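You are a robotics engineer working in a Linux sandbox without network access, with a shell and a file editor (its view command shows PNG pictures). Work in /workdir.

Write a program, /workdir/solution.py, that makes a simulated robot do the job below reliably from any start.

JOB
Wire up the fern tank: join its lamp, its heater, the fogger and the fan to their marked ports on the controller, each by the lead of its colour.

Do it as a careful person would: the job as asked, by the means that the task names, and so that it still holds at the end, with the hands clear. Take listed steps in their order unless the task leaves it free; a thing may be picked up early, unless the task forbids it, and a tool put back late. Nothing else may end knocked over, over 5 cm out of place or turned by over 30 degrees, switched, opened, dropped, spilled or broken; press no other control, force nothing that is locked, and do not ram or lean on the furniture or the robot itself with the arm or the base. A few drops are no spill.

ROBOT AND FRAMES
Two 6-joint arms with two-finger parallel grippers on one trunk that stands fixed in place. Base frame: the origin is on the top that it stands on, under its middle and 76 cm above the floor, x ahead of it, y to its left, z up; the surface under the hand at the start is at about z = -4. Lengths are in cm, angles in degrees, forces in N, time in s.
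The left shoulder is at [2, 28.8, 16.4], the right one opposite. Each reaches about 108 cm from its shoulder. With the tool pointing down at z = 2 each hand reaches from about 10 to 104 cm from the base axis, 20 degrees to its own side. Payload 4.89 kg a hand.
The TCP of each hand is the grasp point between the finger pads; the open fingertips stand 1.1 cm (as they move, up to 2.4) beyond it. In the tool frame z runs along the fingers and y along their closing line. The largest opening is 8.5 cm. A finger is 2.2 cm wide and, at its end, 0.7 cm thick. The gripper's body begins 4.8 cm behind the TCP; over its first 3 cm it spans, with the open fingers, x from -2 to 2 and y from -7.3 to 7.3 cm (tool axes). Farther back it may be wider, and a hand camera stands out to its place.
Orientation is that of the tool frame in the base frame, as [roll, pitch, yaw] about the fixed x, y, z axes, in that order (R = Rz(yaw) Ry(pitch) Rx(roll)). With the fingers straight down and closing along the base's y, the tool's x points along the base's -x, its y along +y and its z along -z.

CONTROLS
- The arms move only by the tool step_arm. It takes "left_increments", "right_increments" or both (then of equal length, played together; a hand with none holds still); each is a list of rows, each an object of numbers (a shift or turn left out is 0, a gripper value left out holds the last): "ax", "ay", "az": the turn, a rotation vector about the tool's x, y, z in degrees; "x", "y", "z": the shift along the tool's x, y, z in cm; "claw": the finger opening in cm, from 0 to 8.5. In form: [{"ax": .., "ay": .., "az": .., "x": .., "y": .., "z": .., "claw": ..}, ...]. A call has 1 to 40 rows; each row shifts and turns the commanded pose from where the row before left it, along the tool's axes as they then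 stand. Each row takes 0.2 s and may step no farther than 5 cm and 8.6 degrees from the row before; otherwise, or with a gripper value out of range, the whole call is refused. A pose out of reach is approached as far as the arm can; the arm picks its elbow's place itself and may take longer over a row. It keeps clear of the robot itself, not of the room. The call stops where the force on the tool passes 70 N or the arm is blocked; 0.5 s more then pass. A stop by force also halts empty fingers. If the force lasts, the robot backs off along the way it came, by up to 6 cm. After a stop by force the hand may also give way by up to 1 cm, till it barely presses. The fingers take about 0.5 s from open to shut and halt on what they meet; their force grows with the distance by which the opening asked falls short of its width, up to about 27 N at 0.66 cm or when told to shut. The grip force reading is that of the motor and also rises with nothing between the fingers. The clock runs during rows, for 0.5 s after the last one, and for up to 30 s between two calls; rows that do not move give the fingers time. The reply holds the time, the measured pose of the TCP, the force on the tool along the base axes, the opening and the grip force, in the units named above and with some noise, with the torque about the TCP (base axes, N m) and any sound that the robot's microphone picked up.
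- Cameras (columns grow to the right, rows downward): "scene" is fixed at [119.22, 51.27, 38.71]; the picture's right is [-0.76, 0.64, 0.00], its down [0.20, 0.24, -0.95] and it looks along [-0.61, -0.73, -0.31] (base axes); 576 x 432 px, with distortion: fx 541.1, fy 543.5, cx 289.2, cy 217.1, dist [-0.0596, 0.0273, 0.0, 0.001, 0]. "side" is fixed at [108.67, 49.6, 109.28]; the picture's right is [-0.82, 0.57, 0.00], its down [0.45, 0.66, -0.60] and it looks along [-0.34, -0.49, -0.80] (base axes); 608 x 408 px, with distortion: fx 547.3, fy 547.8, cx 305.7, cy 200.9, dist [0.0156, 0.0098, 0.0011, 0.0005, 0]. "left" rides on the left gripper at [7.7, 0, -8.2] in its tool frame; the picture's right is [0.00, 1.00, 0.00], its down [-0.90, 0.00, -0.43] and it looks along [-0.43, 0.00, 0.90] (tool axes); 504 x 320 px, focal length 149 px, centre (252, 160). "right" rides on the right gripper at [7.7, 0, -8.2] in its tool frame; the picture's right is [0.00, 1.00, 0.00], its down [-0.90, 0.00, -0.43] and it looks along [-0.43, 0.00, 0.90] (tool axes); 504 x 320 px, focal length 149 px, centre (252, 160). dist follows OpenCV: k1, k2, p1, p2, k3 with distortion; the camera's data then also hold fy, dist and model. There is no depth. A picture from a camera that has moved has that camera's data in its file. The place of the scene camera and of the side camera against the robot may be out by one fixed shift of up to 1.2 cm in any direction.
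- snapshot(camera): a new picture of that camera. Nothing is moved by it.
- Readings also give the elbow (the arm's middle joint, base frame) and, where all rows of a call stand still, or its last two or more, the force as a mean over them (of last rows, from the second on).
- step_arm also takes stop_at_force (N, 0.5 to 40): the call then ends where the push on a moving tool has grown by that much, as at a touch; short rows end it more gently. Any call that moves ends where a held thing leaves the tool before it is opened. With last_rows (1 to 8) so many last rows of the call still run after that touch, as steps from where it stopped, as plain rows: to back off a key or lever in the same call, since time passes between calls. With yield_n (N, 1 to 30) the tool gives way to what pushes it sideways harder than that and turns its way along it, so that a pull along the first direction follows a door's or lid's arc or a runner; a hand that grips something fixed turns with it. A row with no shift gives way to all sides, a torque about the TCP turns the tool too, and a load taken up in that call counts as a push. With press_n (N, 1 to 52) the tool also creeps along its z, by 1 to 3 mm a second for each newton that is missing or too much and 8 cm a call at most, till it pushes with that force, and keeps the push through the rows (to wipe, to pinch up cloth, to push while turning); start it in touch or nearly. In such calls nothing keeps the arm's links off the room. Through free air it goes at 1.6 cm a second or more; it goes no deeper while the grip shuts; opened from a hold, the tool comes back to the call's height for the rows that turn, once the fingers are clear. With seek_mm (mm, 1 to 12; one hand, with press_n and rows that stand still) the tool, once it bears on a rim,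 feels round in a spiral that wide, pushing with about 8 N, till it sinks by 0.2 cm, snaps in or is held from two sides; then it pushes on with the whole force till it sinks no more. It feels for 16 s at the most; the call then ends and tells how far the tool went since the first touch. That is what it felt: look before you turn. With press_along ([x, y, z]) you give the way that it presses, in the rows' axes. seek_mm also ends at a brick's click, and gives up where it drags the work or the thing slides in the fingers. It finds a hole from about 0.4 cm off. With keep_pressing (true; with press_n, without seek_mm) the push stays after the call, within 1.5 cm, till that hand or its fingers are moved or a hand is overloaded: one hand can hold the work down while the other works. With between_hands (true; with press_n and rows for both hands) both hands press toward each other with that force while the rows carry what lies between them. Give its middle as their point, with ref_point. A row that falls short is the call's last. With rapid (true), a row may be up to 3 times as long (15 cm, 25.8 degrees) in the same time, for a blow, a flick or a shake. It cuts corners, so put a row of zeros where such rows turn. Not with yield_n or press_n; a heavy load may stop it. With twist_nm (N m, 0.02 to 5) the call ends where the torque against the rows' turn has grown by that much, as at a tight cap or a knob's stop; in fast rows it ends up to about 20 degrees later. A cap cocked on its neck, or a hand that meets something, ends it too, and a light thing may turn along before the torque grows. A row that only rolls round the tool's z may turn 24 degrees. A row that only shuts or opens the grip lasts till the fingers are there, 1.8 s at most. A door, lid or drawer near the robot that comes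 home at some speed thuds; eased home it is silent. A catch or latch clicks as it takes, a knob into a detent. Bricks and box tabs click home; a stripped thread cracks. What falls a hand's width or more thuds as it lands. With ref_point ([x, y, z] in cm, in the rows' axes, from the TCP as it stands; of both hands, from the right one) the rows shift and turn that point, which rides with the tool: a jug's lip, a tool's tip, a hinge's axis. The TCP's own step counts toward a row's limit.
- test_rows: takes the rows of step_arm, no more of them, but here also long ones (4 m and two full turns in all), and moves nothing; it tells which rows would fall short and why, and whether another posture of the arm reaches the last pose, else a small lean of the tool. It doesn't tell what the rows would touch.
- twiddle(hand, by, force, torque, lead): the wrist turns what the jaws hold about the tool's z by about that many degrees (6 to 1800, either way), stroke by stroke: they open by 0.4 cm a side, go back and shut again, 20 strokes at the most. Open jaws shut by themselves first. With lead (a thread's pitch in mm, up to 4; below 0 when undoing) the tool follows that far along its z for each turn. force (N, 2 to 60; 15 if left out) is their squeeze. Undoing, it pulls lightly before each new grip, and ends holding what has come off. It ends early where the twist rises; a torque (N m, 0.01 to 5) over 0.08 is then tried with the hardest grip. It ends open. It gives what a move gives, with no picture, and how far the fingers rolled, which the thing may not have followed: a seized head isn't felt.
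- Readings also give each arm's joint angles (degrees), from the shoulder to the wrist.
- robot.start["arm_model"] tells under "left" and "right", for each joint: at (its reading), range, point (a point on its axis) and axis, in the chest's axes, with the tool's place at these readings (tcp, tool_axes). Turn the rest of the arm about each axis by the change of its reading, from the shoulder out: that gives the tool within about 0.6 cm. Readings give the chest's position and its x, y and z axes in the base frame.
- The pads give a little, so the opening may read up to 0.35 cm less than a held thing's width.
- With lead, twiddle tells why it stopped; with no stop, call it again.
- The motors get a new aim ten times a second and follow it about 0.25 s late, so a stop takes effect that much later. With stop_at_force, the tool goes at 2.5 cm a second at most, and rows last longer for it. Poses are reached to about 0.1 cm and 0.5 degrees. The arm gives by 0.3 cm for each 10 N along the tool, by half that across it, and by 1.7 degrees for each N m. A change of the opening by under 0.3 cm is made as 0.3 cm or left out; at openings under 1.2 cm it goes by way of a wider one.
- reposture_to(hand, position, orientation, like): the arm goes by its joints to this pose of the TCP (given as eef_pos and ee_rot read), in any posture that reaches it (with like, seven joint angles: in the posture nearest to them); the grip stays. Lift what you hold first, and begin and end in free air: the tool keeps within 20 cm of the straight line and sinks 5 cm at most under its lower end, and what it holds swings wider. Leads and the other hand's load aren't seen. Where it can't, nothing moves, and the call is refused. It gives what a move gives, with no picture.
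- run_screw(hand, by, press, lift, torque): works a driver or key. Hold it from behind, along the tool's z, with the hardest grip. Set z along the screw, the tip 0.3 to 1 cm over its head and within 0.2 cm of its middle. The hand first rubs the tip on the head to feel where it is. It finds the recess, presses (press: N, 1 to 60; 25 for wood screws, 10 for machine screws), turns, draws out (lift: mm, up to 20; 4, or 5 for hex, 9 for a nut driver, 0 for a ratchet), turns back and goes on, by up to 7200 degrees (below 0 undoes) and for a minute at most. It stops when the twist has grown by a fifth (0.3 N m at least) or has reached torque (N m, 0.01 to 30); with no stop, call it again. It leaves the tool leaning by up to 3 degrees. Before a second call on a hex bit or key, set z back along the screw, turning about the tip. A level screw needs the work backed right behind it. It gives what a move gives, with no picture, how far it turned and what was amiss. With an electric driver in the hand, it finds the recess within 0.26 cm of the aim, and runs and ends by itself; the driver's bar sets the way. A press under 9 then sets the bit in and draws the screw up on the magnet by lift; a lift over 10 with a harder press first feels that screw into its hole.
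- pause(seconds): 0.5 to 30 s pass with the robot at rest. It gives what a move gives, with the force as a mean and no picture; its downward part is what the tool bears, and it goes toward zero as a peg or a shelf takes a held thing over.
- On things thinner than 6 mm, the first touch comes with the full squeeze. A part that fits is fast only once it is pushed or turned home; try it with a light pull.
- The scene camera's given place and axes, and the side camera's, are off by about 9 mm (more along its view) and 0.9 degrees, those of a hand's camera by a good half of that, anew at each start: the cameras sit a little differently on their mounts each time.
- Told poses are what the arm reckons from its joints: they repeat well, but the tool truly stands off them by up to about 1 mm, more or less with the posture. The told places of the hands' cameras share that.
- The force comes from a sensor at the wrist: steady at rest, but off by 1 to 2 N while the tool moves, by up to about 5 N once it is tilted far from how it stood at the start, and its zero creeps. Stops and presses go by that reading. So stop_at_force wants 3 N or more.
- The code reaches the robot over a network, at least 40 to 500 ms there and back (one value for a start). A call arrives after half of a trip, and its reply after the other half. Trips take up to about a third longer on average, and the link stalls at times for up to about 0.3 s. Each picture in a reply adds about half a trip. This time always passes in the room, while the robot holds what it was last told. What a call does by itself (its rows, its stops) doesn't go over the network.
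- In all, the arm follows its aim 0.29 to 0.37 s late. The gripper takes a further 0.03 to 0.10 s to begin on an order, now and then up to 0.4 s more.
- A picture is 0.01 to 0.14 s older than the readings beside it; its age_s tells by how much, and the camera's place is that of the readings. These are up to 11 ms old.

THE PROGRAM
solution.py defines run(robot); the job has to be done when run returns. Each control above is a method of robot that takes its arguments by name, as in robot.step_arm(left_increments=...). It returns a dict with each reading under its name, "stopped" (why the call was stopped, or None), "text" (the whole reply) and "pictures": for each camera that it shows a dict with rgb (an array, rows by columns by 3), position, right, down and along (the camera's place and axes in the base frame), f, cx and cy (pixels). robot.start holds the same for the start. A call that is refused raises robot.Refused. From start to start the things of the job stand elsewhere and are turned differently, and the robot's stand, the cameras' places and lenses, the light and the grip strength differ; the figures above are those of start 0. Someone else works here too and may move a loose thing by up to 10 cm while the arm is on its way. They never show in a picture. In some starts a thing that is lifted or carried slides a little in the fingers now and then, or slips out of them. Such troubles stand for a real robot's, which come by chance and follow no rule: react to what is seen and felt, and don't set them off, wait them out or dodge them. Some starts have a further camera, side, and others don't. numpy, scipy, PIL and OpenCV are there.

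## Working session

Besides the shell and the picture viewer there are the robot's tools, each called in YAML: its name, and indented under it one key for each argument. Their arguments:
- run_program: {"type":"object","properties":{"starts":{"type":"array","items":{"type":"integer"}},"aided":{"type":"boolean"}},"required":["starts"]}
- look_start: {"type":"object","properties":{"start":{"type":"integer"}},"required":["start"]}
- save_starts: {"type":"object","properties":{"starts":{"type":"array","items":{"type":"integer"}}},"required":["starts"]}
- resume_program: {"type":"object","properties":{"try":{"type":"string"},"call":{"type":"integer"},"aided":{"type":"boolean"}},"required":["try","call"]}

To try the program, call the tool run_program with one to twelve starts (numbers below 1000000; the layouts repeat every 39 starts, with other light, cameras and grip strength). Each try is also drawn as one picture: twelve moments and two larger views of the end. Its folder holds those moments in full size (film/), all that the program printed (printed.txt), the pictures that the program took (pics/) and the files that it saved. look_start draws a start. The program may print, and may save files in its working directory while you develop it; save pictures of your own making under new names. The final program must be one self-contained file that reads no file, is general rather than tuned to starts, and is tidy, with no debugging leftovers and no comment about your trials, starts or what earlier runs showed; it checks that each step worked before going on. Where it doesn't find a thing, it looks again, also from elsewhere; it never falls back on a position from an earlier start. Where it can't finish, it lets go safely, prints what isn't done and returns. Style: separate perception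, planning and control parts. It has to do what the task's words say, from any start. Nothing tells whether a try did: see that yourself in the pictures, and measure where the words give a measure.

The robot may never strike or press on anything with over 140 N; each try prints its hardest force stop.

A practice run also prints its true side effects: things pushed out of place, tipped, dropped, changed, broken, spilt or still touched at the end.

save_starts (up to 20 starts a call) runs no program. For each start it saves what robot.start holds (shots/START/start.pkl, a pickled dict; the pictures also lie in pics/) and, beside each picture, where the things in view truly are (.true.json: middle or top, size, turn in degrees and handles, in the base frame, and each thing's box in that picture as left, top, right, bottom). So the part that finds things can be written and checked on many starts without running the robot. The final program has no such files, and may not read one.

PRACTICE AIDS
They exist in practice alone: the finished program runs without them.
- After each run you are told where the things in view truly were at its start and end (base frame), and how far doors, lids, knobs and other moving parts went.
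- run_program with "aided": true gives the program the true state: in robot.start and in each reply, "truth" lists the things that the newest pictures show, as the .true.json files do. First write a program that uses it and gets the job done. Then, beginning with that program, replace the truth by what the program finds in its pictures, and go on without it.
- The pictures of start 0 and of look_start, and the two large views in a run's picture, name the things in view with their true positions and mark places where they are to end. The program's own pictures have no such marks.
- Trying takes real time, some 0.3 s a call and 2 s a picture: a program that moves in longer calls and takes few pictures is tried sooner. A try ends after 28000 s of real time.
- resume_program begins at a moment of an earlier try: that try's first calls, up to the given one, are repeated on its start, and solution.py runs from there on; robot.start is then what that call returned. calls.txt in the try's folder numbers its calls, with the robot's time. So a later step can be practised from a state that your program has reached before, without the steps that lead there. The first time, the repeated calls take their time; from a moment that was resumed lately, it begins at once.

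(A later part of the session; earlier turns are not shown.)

```bash
cd /workdir && ls && wc -l src/*.py && cat src/a_base.py src/c_plan.py
```

```text
dev
old
pics
runs
shots
solution.py
src
start0
  116 src/a_base.py
  413 src/b_perc.py
  221 src/c_plan.py
  144 src/d_ctrl.py
  249 src/e_job.py
 1143 total
"""Wire up the fern tank: plug each coloured lead into its device and its controller port.

Units are cm, degrees and N. Positions are in the base frame unless a name says otherwise.
"""
import itertools
from dataclasses import dataclass
from functools import lru_cache

import cv2
import numpy as np
from scipy import ndimage
from scipy.optimize import least_squares, minimize
from scipy.spatial.transform import Rotation

# ---------------------------------------------------------------------------
# Geometry of the kit and the hand
# ---------------------------------------------------------------------------

DEVICES = {"yellow": "lamp", "red": "heater", "blue": "fogger", "green": "fan"}

UP = np.array([0.0, 0.0, 1.0])
TABLE_Z = -4.0
BOARD_Z = -3.0
PLUG_WIDTH = 1.3
PLUG_LENGTH = 2.7
BARREL_LENGTH = 0.9
PLUG_TIP = np.array([PLUG_LENGTH / 2 + BARREL_LENGTH, 0.0, 0.0])
CABLE_WIDTH = 0.4
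LABEL_HALF_WIDTH = 1.8
LABEL_BELOW = 1.3
LABEL_ABOVE = 2.3
LABEL_REGION = np.array([[15.0, -45.0, -1.2], [110.0, -8.0, 15.0]])
BOARD_OUTLINE = np.array([[-49.0, -11.5], [33.0, 17.5]])
HOUSINGS = {
    "port": np.array([[0.0, -3.0, -4.0], [10.0, 3.0, 3.9]]),
    "heater": np.array([[0.0, -4.6, -4.0], [10.0, 15.6, 16.7]]),
    "lamp": np.array([[0.0, -4.6, -16.0], [10.0, 15.6, 3.4]]),
    "fogger": np.array([[0.0, -4.6, -4.0], [10.0, 4.6, 15.3]]),
    "fan": np.array([[0.0, -4.6, -4.0], [10.0, 4.6, 11.1]]),
}
PAD_HALF_WIDTH = 1.1
PAD_THICKNESS = 0.65
PAD_BEVEL = 0.18
CAMERA_PLACE = np.array([7.7, 0.0, -8.2])
CAMERA_AXES = Rotation.from_euler("zy", [90.0, -25.5], degrees=True).as_matrix()


def turn(rotation_vector):
    return Rotation.from_rotvec(rotation_vector, degrees=True).as_matrix()


def turn_between(first, second):
    """Rotation vector, in the axes of `first`, that takes it to `second`."""
    return Rotation.from_matrix(first.T @ second).as_rotvec(degrees=True)


def level(heading):
    """Axes of an upright thing whose x points along the heading."""
    return turn([0.0, 0.0, heading])


def wrap(angle):
    return (angle + 180.0) % 360.0 - 180.0


def box_corners(low, high):
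    return np.array(list(itertools.product(*zip(low, high))), float)


@dataclass
class Pose:
    position: np.ndarray
    axes: np.ndarray

    @property
    def heading(self):
        return np.degrees(np.arctan2(self.axes[1, 0], self.axes[0, 0]))

    def shifted(self, shift):
        return Pose(self.position + shift, self.axes)

    def points(self, local):
        return self.position + np.asarray(local) @ self.axes.T

    def carrying(self, local):
        """The pose of a thing that is fixed to this frame."""
        return Pose(self.points(local.position), self.axes @ local.axes)

    def toward(self, other, share):
        return Pose(self.position + share * (other.position - self.position),
                    self.axes @ turn(share * turn_between(self.axes, other.axes)))

    def steps_to(self, other, shift, angle):
        return max(np.linalg.norm(other.position - self.position) / shift,
                   np.linalg.norm(turn_between(self.axes, other.axes)) / angle)


def fingertip_reach(opening):
    """How far the fingertips stand beyond the TCP; the fingers swing on parallel links."""
    return np.sqrt(5.75 ** 2 - (opening / 2 - 0.57) ** 2) - 3.3


def finger_parts(opening):
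    """Corners of the convex parts of both fingers and the palm, in tool axes."""
    inner, tip = opening / 2, fingertip_reach(opening)
    swing = np.arcsin(3.7 / 5.75) - np.arcsin((inner - 0.57) / 5.75)
    knuckle_y, knuckle_z = 3.75 + 3.15 * np.cos(swing), -8.6 + 3.15 * np.sin(swing)
    profiles = [
        (PAD_HALF_WIDTH, [(inner, tip), (inner + PAD_THICKNESS, tip), (inner, tip - 3.8), (inner + 0.8, tip - 3.8)]),
        (0.8, [(inner + 0.7, tip - 1.0), (inner + 1.3, tip - 1.4), (inner + 3.1, tip - 4.8), (inner + 0.5, tip - 5.0)]),
        (1.2, [(inner + 3.1, tip - 4.8), (knuckle_y, knuckle_z), (3.0, -9.0), (inner + 1.5, tip - 5.0)]),
        (1.9, [(inner + 0.1, tip - 4.2), (inner + 1.3, tip - 4.2), (2.0, -7.0), (0.7, -7.0)]),
    ]
    return [np.array([[x, side * y, z] for x in (-half, half) for y, z in profile])
            for half, profile in profiles for side in (-1, 1)] + [box_corners([-2.5, -3, -8], [2.5, 3, -4.8])]



# ---------------------------------------------------------------------------
# Planning
# ---------------------------------------------------------------------------

GRASP_TILT = 30.0
GRASP_OPENING = 2.8
ELBOW_CEILING = 45.2
ROLLS = sorted(range(-45, 46, 5), key=abs)


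class Trouble(Exception):
    """A step did not work."""


@dataclass
class Grasp:
    """Only a square grasp holds a plug well enough to push it home."""
    pose: Pose
    above: Pose
    opening: float
    square: bool


def grip(heading, tilt, roll=0.0):
    """Tool axes facing along the heading, camera behind: leaning back by tilt and sideways by roll."""
    return level(heading) @ turn([roll, 0, 0]) @ np.diag([-1.0, 1.0, -1.0]) @ turn([0, -tilt, 0])


def posture(base, shoulder, elbow, pitch, side, spin):
    """Joint angles; pitch is how far the tool is raised from straight down."""
    return np.array([base, shoulder, 0.0, elbow, shoulder + elbow + pitch, side, spin])


LEFT_GATE = Pose(np.array([48.0, 10.0, 22.0]), grip(-90, 10))
LEFT_REST = Pose(np.array([45.0, 55.0, 28.0]), grip(0, 0))
RIGHT_GATE = posture(18, 50, 58, 50, 90, 114)
RIGHT_REST = posture(-4, 50, 58, 50, 90, 114)

# Positions of the left hand, clear of the right one where that starts.
SURVEY_STATIONS = [[(45, 2, 12), (62, 2, 12), (79, 2, 12)],
                   [(83, 0, 10), (70, 0, 10), (54, 0, 10), (38, 0, 10)],
                   [(40, 6, 16), (56, 6, 16), (72, 6, 16), (84, 6, 16)]]
# Along the bench, out from it, height, skew and tilt.
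SIGHTING_STATIONS = [(-9, 8, 4, 25, 35), (-3, 5, 6, 0, 42), (5, 9, 3, 0, 12), (12, 6, 5, -25, 35)]
INSPECTION_STATIONS = [(-30, 9, 8, 0, 12), (-17, 9, 8, 0, 12), (2, 8, 8, 0, 25), (4, 9, 17, 0, 35)]


class Kinematics:
    MOVING = [0, 1, 3, 4, 5, 6]

    def __init__(self, model, chest, elbow_ceiling):
        self.zero, self.range = np.array(model["at"]), np.array(model["range"])
        self.pivots, self.axes = np.array(model["point"]) + chest, np.array(model["axis"])
        self.tool = Pose(np.array(model["tcp"]) + chest, np.array(model["tool_axes"]).T)
        self.elbow_ceiling = elbow_ceiling

    def forward(self, joints):
        """The tool's pose, and each moving joint's pivot and axis."""
        rotation, shift, pivots, axes = np.eye(3), np.zeros(3), [], []
        for k in self.MOVING:
            pivots.append(rotation @ self.pivots[k] + shift)
            axes.append(rotation @ self.axes[k] / np.linalg.norm(self.axes[k]))
            step = cv2.Rodrigues(axes[-1] * np.radians(joints[k] - self.zero[k]))[0]
            rotation, shift = step @ rotation, step @ (shift - pivots[-1]) + pivots[-1]
        return Pose(rotation @ self.tool.position + shift, rotation @ self.tool.axes), np.array(pivots), np.array(axes)

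    def solve(self, pose, near):
        """Joint angles for a pose, not fully stretched and with the elbow low enough; else None."""
        joints = np.array(near, float)
        for _ in range(60):
            reached, pivots, axes = self.forward(joints)
            error = np.append(pose.position - reached.position, 30 * cv2.Rodrigues(pose.axes @ reached.axes.T)[0])
            if np.linalg.norm(error) < 0.01:
                in_range = np.all((joints >= self.range[:, 0]) & (joints <= self.range[:, 1]))
                return joints if in_range and joints[3] > 24 and pivots[2, 2] < self.elbow_ceiling else None
            jacobian = np.vstack([np.cross(axes, reached.position - pivots).T, 30 * axes.T])
            change = np.degrees(jacobian.T @ np.linalg.solve(jacobian @ jacobian.T + np.eye(6), error))
            joints[self.MOVING] += change * min(1.0, 15 / np.abs(change).max())
            joints[3] = max(joints[3], 10.0)
        return None

    def sweep(self, first, last):
        """The tool's poses while all joints move evenly from one posture to another."""
        count = int(np.abs(last - first).max() / 2) + 2
        return [self.forward(joints)[0] for joints in np.linspace(first, last, count)[1:]]


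@lru_cache
def hand_points(opening):
    """Points over the surface of the hand and wrist, in tool axes."""
    parts = finger_parts(opening) + [box_corners([6.0, -2.0, -10.0], [9.4, 2.0, -7.0]),
                                     box_corners([-6.8, -2.0, -13.0], [-4.0, 2.0, -8.5])]
    points = [np.linspace(a, b, 4) for corners in parts for a, b in itertools.combinations(corners, 2)]
    angles = np.radians(np.arange(0, 360, 30))
    points += [np.c_[4.4 * np.cos(angles), 4.4 * np.sin(angles), 0 * angles + z] for z in range(-9, -31, -2)]
    return np.unique(np.vstack(points).round(1), axis=0)


def route_under_shelf(joints):
    """Postures that bring the right arm from between the wall, a bracket and the shelf to under that shelf."""
    base, shoulder, _, elbow, _, _, spin = joints
    if shoulder < -5:
        fold = [posture(base, shoulder, elbow + 15, 45, 80, spin), posture(base, shoulder, 156, 70, 70, 0),
                posture(-36, shoulder, 156, 70, 62, 0), posture(-36, -9, 156.5, 75, 62, 0),
                posture(-22, 3, 156, 75, 62, 0), posture(0, 5, 148, 70, 62, 0)]
    else:
        fold = [posture(base, shoulder, elbow + 1, 25, 90, spin), posture(base, 4, 135, 65, 80, spin)]
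    return fold + [posture(25, 6, 140, 65, 80, 10), posture(51, 8, 120, 20, 90, 30), posture(51, 30, 88, 0, 90, 40),
                   posture(51, 56, 48, 0, 90, 80), posture(24, 56, 48, 0, 90, 114)]


class Planner:
    """Finds poses and paths for one hand that are in reach and clear of the housings."""

    def __init__(self, kinematics, bench, seed):
        self.kinematics, self.bench, self.seed = kinematics, bench, seed

    def reaches(self, *poses):
        return all(self.kinematics.solve(pose, self.seed) is not None for pose in poses)

    def clearance(self, poses, opening):
        points = hand_points(opening)
        return min(self.bench.distance(pose.points(points)).min() for pose in poses)

    def least_roll(self, poses_for):
        """The sideways lean nearest to none at which all of `poses_for(roll)` are in reach."""
        for roll in ROLLS:
            if self.reaches(*poses_for(roll)):
                return roll
        raise Trouble("a place is out of reach")

    def reachable(self, position, heading, tilt):
        """A pose in reach at the position, or else as little nearer to the robot as it takes."""
        for back, roll in itertools.product(range(0, 25, 4), ROLLS):
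            pose = Pose(position - back * level(self.bench.heading)[:, 0], grip(heading, tilt, roll))
            if self.reaches(pose):
                return pose
        raise Trouble("a place is out of reach")

    def grasp(self, plug, litter=(), square_only=False):
        """The best way to take a plug; where another lead lies beside it, the fingertips stay above that."""
        beside = np.abs((np.reshape(litter, (-1, 3)) - plug.middle) @ level(plug.heading) - [-0.3, 0, 0])
        crowded = np.sum((beside[:, 0] < 1.3) & (beside[:, 1] < 2.0)) > 3
        options = itertools.product((0, 8, -8, 16, -16, 24, -24), range(-25, 26, 5), np.arange(GRASP_TILT, -31, -15))
        for skew, roll, tilt in sorted(options, key=lambda o: abs(o[0]) + 2 * abs(o[1]) + 2 * (GRASP_TILT - o[2])):
            square = not crowded and abs(skew) <= 8 and abs(roll) <= 10 and tilt == GRASP_TILT
            if square_only and not square:
                continue
            opening = GRASP_OPENING + abs(skew) / 60
            axes = grip(plug.heading + skew, tilt, roll)
            tips = np.vstack(finger_parts(opening - 0.6)[:2]) @ axes.T
            position = plug.middle + 0.1 * level(plug.heading)[:, 0] - axes @ [-0.1, 0, fingertip_reach(PLUG_WIDTH) - 0.5]
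            position[2] = plug.middle[2] - PLUG_WIDTH / 2 + 0.1 + crowded * CABLE_WIDTH - tips[:, 2].min()
            pose = Pose(position, axes)
            above = pose.shifted(4.5 * level(plug.heading + skew) @ turn([roll, 0, 0]) @ UP)
            if self.clearance([pose, pose.toward(above, 0.5), above], opening) > 0.6 and self.reaches(pose, above):
                return Grasp(pose, above, opening, square)
        return None

    def resting_pose(self, held, near, heading, view, litter):
        """A pose that lays the held plug on clear ground near a place, where it can be taken squarely."""
        along = np.clip(self.bench.local(near)[0], -42, 20) + np.arange(-4, 11, 2)
        places = np.array([self.bench.place(a, out, 0) for a in along for out in (7, 9, 11, 13, 22, 24, 26, 28)])
        places[:, 2] = self.bench.floor(places) + PLUG_WIDTH / 2
        room = np.linalg.norm(places[:, None] - litter, axis=2).min(1, initial=3.5)
        costs = np.linalg.norm((places - near)[:, :2], axis=1) - 12 * room + 15 * ~view.shows(places)
        options = itertools.product(range(len(places)), (0, 30, -30, 60, -60, 90, -90, 135, -135))
        for k, change in sorted(options, key=lambda o: costs[o[0]] + abs(o[1]) / 10)[:120]:
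            axes = level(heading + change) @ held.axes.T
            pose = Pose(places[k] - axes @ held.position, axes)
            poses = pose, pose.shifted(5 * UP)
            if (self.clearance(poses, GRASP_OPENING) > 1.5 and self.reaches(*poses)
                    and self.grasp(Plug("", places[k], heading + change, 1.0), square_only=True)):
                return pose
        raise Trouble("there is no room to lay the plug down")

    def viewpoint(self, held, socket, side):
        """A pose with the held plug beside a socket, from which the camera sees the hole past the fingers."""
        def pose(roll):
            axes = level(socket.heading) @ turn([roll, 0, 0])
            height = max(3.5, (2.5 - 4.2 * side * axes[2, 1]) / axes[2, 2])
            return holding_pose(held, socket.hole + axes @ [-2.8, 4.2 * side, height], socket.heading, roll)

        return pose(self.least_roll(lambda roll: [pose(roll)]))

    def path(self, joints, goal, opening):
        """Poses from the present posture to the goal; by way of the free lane if a housing is in the way."""
        start = self.kinematics.forward(joints)[0]
        needed = min(1.5, self.clearance([start, goal], opening) - 0.2)
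        for out in (None, 9.0, 14.0):
            stops = [start, goal] if out is None else [start, self.in_lane(start, out), self.in_lane(goal, out), goal]
            vias = [a.toward(b, share) for a, b in zip(stops, stops[1:])
                    for share in np.linspace(0, 1, int(a.steps_to(b, 6, 25)) + 2)[1:]]
            poses, last = [], joints
            for via in vias:
                solved = self.kinematics.solve(via, last)
                if solved is not None:
                    poses += self.kinematics.sweep(last, solved)
                    last = solved
            if solved is not None and self.clearance(poses, opening) > needed:
                return poses
        raise Trouble("no clear path")

    def in_lane(self, pose, out):
        along, present, height = self.bench.local(pose.position)
        return Pose(self.bench.place(along, max(out, present), height), pose.axes)


def pinched(tool, plug):
    """Where a plug sits in the tool's axes once the pads have shut on its sides."""
    x, _, z = tool.axes.T @ level(plug.heading)[:, 0]
    position = tool.axes.T @ (plug.middle - tool.position) * [1, 0, 1]
    return Pose(position, np.diag([-1.0, 1.0, -1.0]) @ turn([0, np.degrees(np.arctan2(z, -x)), 0]))


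def holding_pose(held, tip, heading, roll):
    """The tool pose that puts the held plug's tip at a place, pointing level along the heading."""
    axes = level(heading) @ turn([roll, 0, 0]) @ held.axes.T
    return Pose(tip - axes @ held.points(PLUG_TIP), axes)
```

```bash
cd /workdir && cat src/d_ctrl.py src/e_job.py
```

```text
# ---------------------------------------------------------------------------
# Control
# ---------------------------------------------------------------------------

TOUCH_FORCE = 5.0
PUSH_FORCE = 18.0
ROCK_FORCE = 20.0
ARM_GIVE = 0.03
PUSH_OFFSETS = [(0, 0), (0, 0.4), (0, -0.4), (0.4, 0), (-0.4, 0)]
TRIES = 7
REPAIR_ROUNDS = 2


def shift_row(shift):
    return dict(zip("xyz", map(float, shift)))


class Hand:
    """One arm with its gripper and camera."""

    def __init__(self, robot, side, elbow_ceiling):
        self.robot, self.side, self.reply = robot, side, robot.start
        self.kinematics = Kinematics(robot.start["arm_model"][side], np.array(robot.start["chest position"]),
                                     elbow_ceiling)
        self.mount = Pose(CAMERA_PLACE, CAMERA_AXES)
        self.planner = None
        self.held, self.colour = None, None

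    def reading(self, name):
        return np.array(self.reply[f"{self.side}_{name}"], float)

    @property
    def pose(self):
        return Pose(self.reading("eef_pos"), Rotation.from_euler("xyz", self.reading("ee_rot"), degrees=True).as_matrix())

    @property
    def joints(self):
        return self.reading("joint angles")

    @property
    def opening(self):
        return float(self.reading("width"))

    @property
    def holds_plug(self):
        return self.held is not None and abs(self.opening - PLUG_WIDTH) < 0.25

    def step(self, rows, **options):
        try:
            self.reply = self.robot.step_arm(**{f"{self.side}_increments": rows}, **options)
        except self.robot.Refused as refusal:
            raise Trouble(f"a move was refused: {refusal}") from refusal
        return self.reply["stopped"]

    def rows_through(self, poses, shift, angle):
        """Rows that lead through the poses with a soft start and end, at most `shift` and `angle` each."""
        poses = [self.pose, *poses]
        marks = np.cumsum([0.0] + [a.steps_to(b, shift, angle) + 1e-6 for a, b in zip(poses, poses[1:])])
        count = int(marks[-1]) + 3
        speeds = np.minimum(1.0, np.minimum(np.arange(count) + 0.5, count - 0.5 - np.arange(count)) / 2)
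        rows, last = [], poses[0]
        for index in np.interp(np.cumsum(speeds) / speeds.sum() * marks[-1], marks, np.arange(len(poses))):
            k = min(int(index), len(poses) - 2)
            pose = poses[k].toward(poses[k + 1], index - k)
            values = [*(last.axes.T @ (pose.position - last.position)), *turn_between(last.axes, pose.axes)]
            rows.append(dict(zip(("x", "y", "z", "ax", "ay", "az"), map(float, values))))
            last = pose
        return rows

    def follow(self, poses, shift=3.0, angle=7.0):
        for course in (poses, poses[-1:]):
            rows = self.rows_through(course, shift, angle)
            for first in range(0, len(rows), 40):
                stopped = self.step(rows[first:first + 40])
                if stopped or "leant on" in self.reply["text"]:
                    raise Trouble(f"the {self.side} arm was stopped: {stopped}")
            if self.pose.steps_to(poses[-1], 1.5, 5.0) < 1:
                return
        raise Trouble(f"the {self.side} arm fell short")

    def feel_toward(self, pose, shift):
        """Go toward a pose until something is touched."""
        self.step(self.rows_through([pose], shift, 5.0)[:40], stop_at_force=TOUCH_FORCE)

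    def travel(self, goal, shift=3.0):
        self.follow(self.planner.path(self.joints, goal, self.opening), shift)

    def take_posture(self, joints):
        self.follow(self.kinematics.sweep(self.joints, joints), 2.5, 4.0)

    def set_opening(self, opening):
        self.step([{"claw": float(opening)}])

    def release(self, opening=GRASP_OPENING):
        self.set_opening(opening)
        self.held = None

    def look(self):
        picture = self.robot.snapshot(camera=self.side)["pictures"][self.side]
        axes = np.array([picture["right"], picture["down"], picture["along"]]).T @ CAMERA_AXES.T
        return View(picture, Pose(np.array(picture["position"]) - axes @ CAMERA_PLACE, axes), self.mount, self.opening)

    def look_from(self, stations):
        """A picture from each (along, out, height, skew, tilt) before the bench that the hand can get to."""
        bench, views = self.planner.bench, []
        for along, out, height, skew, tilt in stations:
            try:
                goal = self.planner.reachable(bench.place(along, out, height), bench.heading - 90 + skew, tilt)
                path = self.planner.path(self.joints, goal, self.opening)
            except Trouble:
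                continue
            self.follow(path)
            views.append(self.look())
        return views

    def calibrate(self):
        """Find the camera's mount from the fingers' outline, against another background if it is faint."""
        home, fits = self.pose, []
        for spin in (0, 30, -30):
            if spin:
                self.follow([Pose(home.position, home.axes @ turn([0, 0, spin]))])
            views = []
            for opening in (8.5, 2.0):
                self.set_opening(opening)
                views.append(self.look())
            fits.append(calibrate_mount(views))
            self.mount, quality = max(fits, key=lambda fit: fit[1])
            if quality > 0.42:
                return

    def push_home(self):
        """Push the held plug along its axis, rocking it if it sticks; tell whether it was heard to snap in."""
        axis = self.held.axes[:, 0]
        self.step([shift_row(0.2 * axis)] * 17, stop_at_force=PUSH_FORCE)
        if "snap" not in str(self.reply.get("heard")) and self.holds_plug:
            self.step([{"ay": ay} for ay in [0.0] * 3 + [1.5] * 4 + [-1.5] * 8 + [1.5] * 4 + [0.0] * 2], press_n=ROCK_FORCE,
                      press_along=axis.tolist(), ref_point=self.held.points(PLUG_TIP).tolist())
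        snapped = "snap" in str(self.reply.get("heard"))
        push = -self.reading("contact_force") @ self.pose.axes @ axis
        if push > 8:
            self.step([shift_row(-ARM_GIVE * (push - 4) * axis)])
        return snapped


class Job:
    """The right hand plugs in the tank, which is out of the left one's reach; the left hand does the rest."""

    def __init__(self, robot):
        self.left = Hand(robot, "left", np.inf)
        self.right = Hand(robot, "right", ELBOW_CEILING)
        self.at_work = self.left
        self.bench = None

    def wire(self):
        self.survey()
        ports, inlets, place = self.bench.ports, self.bench.inlets, self.bench.place
        self.connect(inlets["red"], place(19, 11, 0))
        self.connect(inlets["yellow"], place(19, 11, 0))
        self.connect(ports["yellow"], place(-21, 11, 0))
        self.connect(ports["red"], place(-25, 11, 0))
        for colour, rest in (("green", place(-42, 13, 0)), ("blue", place(-32, 9, 0))):
            self.draw_out(colour, rest)
            self.connect(ports[colour], place(-15, 11, 0))
        self.connect(inlets["blue"], place(-32, 11, 0))
        self.connect(inlets["green"], place(-38, 11, 0))
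        self.inspect()
        for _ in range(REPAIR_ROUNDS):
            empty = [socket for socket in self.bench.sockets if not socket.filled]
            for socket in empty:
                self.connect(socket, socket.hole - 11 * level(socket.heading)[:, 0])
            if empty:
                self.inspect()

    def report(self):
        if self.bench is None:
            print("Not done: no lead is plugged in.")
        elif all(socket.filled for socket in self.bench.sockets):
            print("All four leads are plugged in at both ends.")
        else:
            print("Not done: no plug in the " + ", the ".join(s.name for s in self.bench.sockets if not s.filled) + ".")

    def survey(self):
        hand = self.left
        hand.follow([Pose(np.array([55.0, 12.0, 20.0]), grip(-90, 0))])
        hand.calibrate()
        for stations in SURVEY_STATIONS:
            views = []
            for station in stations:
                hand.follow([Pose(np.array(station, float), grip(-90, 42))])
                views.append(hand.look())
            self.bench = find_bench(views)
            if self.bench:
                return self.sight_in(hand)
        raise Trouble("the marked sockets were not all found")

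    def sight_in(self, hand):
        """Look at the sockets from several sides, to true up the camera's mount and their places."""
        hand.planner = Planner(hand.kinematics, self.bench, hand.joints)
        hand.mount = refine_mount(hand.mount, hand.look_from(SIGHTING_STATIONS), self.bench.sockets)

    def inspect(self):
        """A socket whose hole can be seen has lost its plug."""
        views = self.call_on(self.left).look_from(INSPECTION_STATIONS)
        for socket in self.bench.sockets:
            if any(sight_hole(view, socket, 0.7) is not None for view in views):
                socket.filled = False

    def call_on(self, hand):
        """Bring a hand to the bench; the other one leaves it first."""
        if hand is not self.at_work:
            self.park()
            if hand is self.left:
                hand.follow([LEFT_GATE])
            elif hand.planner is not None:
                hand.take_posture(RIGHT_GATE)
            else:
                for k, joints in enumerate(route_under_shelf(hand.joints)):
                    hand.take_posture(joints)
                    if k == 0:
                        hand.set_opening(2.0)
                self.at_work = hand
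                hand.calibrate()
                self.sight_in(hand)
            self.at_work = hand
        return hand

    def park(self):
        hand = self.at_work
        if hand is not None and hand.held is not None:
            self.let_go(hand)
        if hand is self.left:
            hand.follow([LEFT_GATE, LEFT_REST])
        elif hand is self.right:
            hand.travel(hand.planner.reachable(self.bench.place(12, 10, 20), self.bench.heading - 90, GRASP_TILT))
            hand.take_posture(RIGHT_GATE)
            hand.take_posture(RIGHT_REST)
        self.at_work = None

    def connect(self, socket, near):
        hand = self.call_on(self.right if socket.name in ("lamp", "heater") else self.left)
        self.handle(hand, socket.colour, near, lambda square: self.insert(hand, socket, square))

    def draw_out(self, colour, rest):
        """Pull a lead by its near end until its far end is out from under the tank's leads."""
        hand, bench = self.call_on(self.left), self.bench

        def pull(_square):
            axes = grip(bench.heading + 180, GRASP_TILT)
            out = max(bench.local(hand.pose.position)[1] + 5, 9)
            hand.follow([Pose(bench.place(-42, out, 10), axes), Pose(bench.place(-47, 18, 33), axes)], 1.5)
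            hand.follow([Pose(bench.place(-43, 22, 14), grip(bench.heading - 110, GRASP_TILT))], 2.0)
            self.lay_down(hand, rest, bench.heading - 100)

        self.handle(hand, colour, bench.place(-33, 9, 0), pull)

    def handle(self, hand, colour, near, action):
        """Pick up the loose plug nearest to a place and do something with it; start afresh after a mishap."""
        for _ in range(TRIES):
            try:
                plug, views = self.find(hand, colour, near)
                if plug is None:
                    print(f"No loose {colour} plug is in sight.")
                    return
                near = plug.middle
                action(self.pick(hand, plug, views))
                return
            except Trouble as trouble:
                print(f"Taking the {colour} lead again: {trouble}.")
                if hand.held is not None:
                    near = self.let_go(hand)

    def find(self, hand, colour, near):
        """The loose plug nearest to a place, looked for there first and then farther and farther off."""
        along, out, _ = self.bench.local(near)
        for shift, lane in ((0, np.clip(out - 2, 9, 26)), (0, 24), (-16, 9), (16, 9), (-16, 24), (16, 24), (-32, 14), (32, 14)):
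            middle = np.clip(along + shift, -40, 14)
            side = 5 if self.bench.local(hand.pose.position)[0] > middle else -5
            views = hand.look_from([(middle + side, lane, 8, 0, 12), (middle - side, lane, 8, 0, 12)])
            plugs = views and find_plugs(views, colour, self.bench, self.bench.place(middle, lane, 0), 20)
            if plugs:
                return min(plugs[:2], key=lambda plug: np.linalg.norm(plug.middle - near)), views
        return None, []

    def pick(self, hand, plug, views):
        """Take a plug and lift it; tell whether the grasp is square."""
        for looks in range(4):
            grasp = hand.planner.grasp(plug, find_litter(views, plug.colour, self.bench, plug.middle, 4))
            if grasp is None:
                raise Trouble("the plug cannot be taken where it lies")
            if looks == 3 or looks and hand.pose.steps_to(grasp.above, 1.0, 8.0) < 1:
                break
            hand.travel(grasp.above)
            if abs(hand.opening - grasp.opening) > 0.3:
                hand.set_opening(grasp.opening)
            views = [*views, hand.look()]
            seen = find_plugs(views[-1:], plug.colour, self.bench, plug.middle, 4)
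            if not seen:
                raise Trouble("the plug is no longer where it lay")
            plug = seen[0]
        hand.follow([grasp.pose.toward(grasp.above, 0.5), grasp.pose.toward(grasp.above, 0.2)], 1.5)
        hand.feel_toward(grasp.pose, 0.3)
        hand.set_opening(0)
        hand.held, hand.colour = pinched(hand.pose, plug), plug.colour
        square = grasp.square and hand.pose.steps_to(grasp.pose, 0.3, 5.0) < 1
        if not hand.holds_plug:
            hand.release()
        hand.follow([grasp.above], 1.5)
        if not hand.holds_plug:
            raise Trouble("the fingers missed the plug")
        return square

    def insert(self, hand, socket, square):
        """Plug the held plug into a socket and leave it there."""
        held = hand.held

        def at(offset, roll):
            return holding_pose(held, socket.hole + level(socket.heading) @ offset, socket.heading, roll)

        if not square:
            raise Trouble("the plug needs a better grasp")
        self.aim(hand, socket)
        roll = hand.planner.least_roll(lambda roll: [at([1.2, 0, 0], roll), at([-3, 0, 3], roll)])
        approach = [at([-2.5, 0, 2.0], roll), at([-1.7, 0, 0.3], roll)]
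        for across, up in PUSH_OFFSETS:
            hand.follow([*approach, at([-1.0, across, up], roll)], 1.2)
            if hand.push_home():
                socket.filled = True
                hand.release(2.4)
                hand.step(hand.rows_through([at([-1.5, 0, 3.5], roll)], 1.5, 5.0))
                return
            approach = [at([-1.3, across, up], roll)]
            if not hand.holds_plug:
                break
        hand.follow([*approach, at([-3, 0, 3], roll)], 1.2)
        raise Trouble(f"the plug does not go into the {socket.name}")

    def aim(self, hand, socket):
        """With the plug in hand, measure the hole from both sides and check the plug's place in the fingers."""
        rise = socket.hole[2] + 6 - hand.pose.position[2]
        if rise > 8:
            heading = hand.pose.carrying(hand.held).heading
            hand.travel(hand.planner.reachable(hand.pose.position + rise * UP, heading, GRASP_TILT))
        views = []
        viewpoints = [hand.planner.viewpoint(hand.held, socket, side) for side in (-1, 1)]
        for pose in sorted(viewpoints, key=lambda pose: np.linalg.norm(pose.position - hand.pose.position)):
            hand.travel(pose, 2.0)
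            views.append(hand.look())
        if not measure_socket(views, socket, 1.5):
            along = self.bench.local(socket.hole)[0]
            views = hand.look_from([(along + side, 17, socket.hole[2] + 8, 0, 35) for side in (-9, 0, 9)])
            find_socket_again(views, socket, self.bench)
            raise Trouble(f"the hole of the {socket.name} was not where it was expected")
        if not hand.holds_plug or sign_of_slide(views, socket.colour, hand.held) > 0.04:
            raise Trouble("the plug has slid in the fingers")

    def lay_down(self, hand, near, heading):
        """Lay the held plug on clear ground near a place, and tell where."""
        along, out, _ = self.bench.local(near)
        hand.travel(hand.planner.reachable(self.bench.place(along, max(out, 11), 7), heading, 15), 2.0)
        view = hand.look()
        litter = find_litter([view], hand.colour, self.bench, near, 25)
        pose = hand.planner.resting_pose(hand.held, near, heading, view, litter)
        hand.travel(pose.shifted(2.5 * UP), 2.0)
        hand.feel_toward(pose.shifted(0.1 * UP), 0.5)
        place = hand.pose.points(hand.held.position)
        hand.release()
        hand.follow([pose.shifted(5 * UP)], 1.5)
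        return place

    def let_go(self, hand):
        """Free the hand of whatever it still holds, and tell where the plug should now be."""
        plug = hand.pose.carrying(hand.held)
        try:
            if hand.opening > 0.2:
                return self.lay_down(hand, plug.position, plug.heading)
        except Trouble:
            if hand.held is not None and hand.opening > 0.2:
                hand.feel_toward(hand.pose.shifted((TABLE_Z - hand.pose.position[2]) * UP), 1.0)
        hand.release()
        hand.follow([hand.pose.shifted(4 * UP)], 1.5)
        return plug.position


def run(robot):
    job = Job(robot)
    for part in (job.wire, job.park):
        try:
            part()
        except Trouble as trouble:
            print(f"Stopped: {trouble}.")
    job.report()
```

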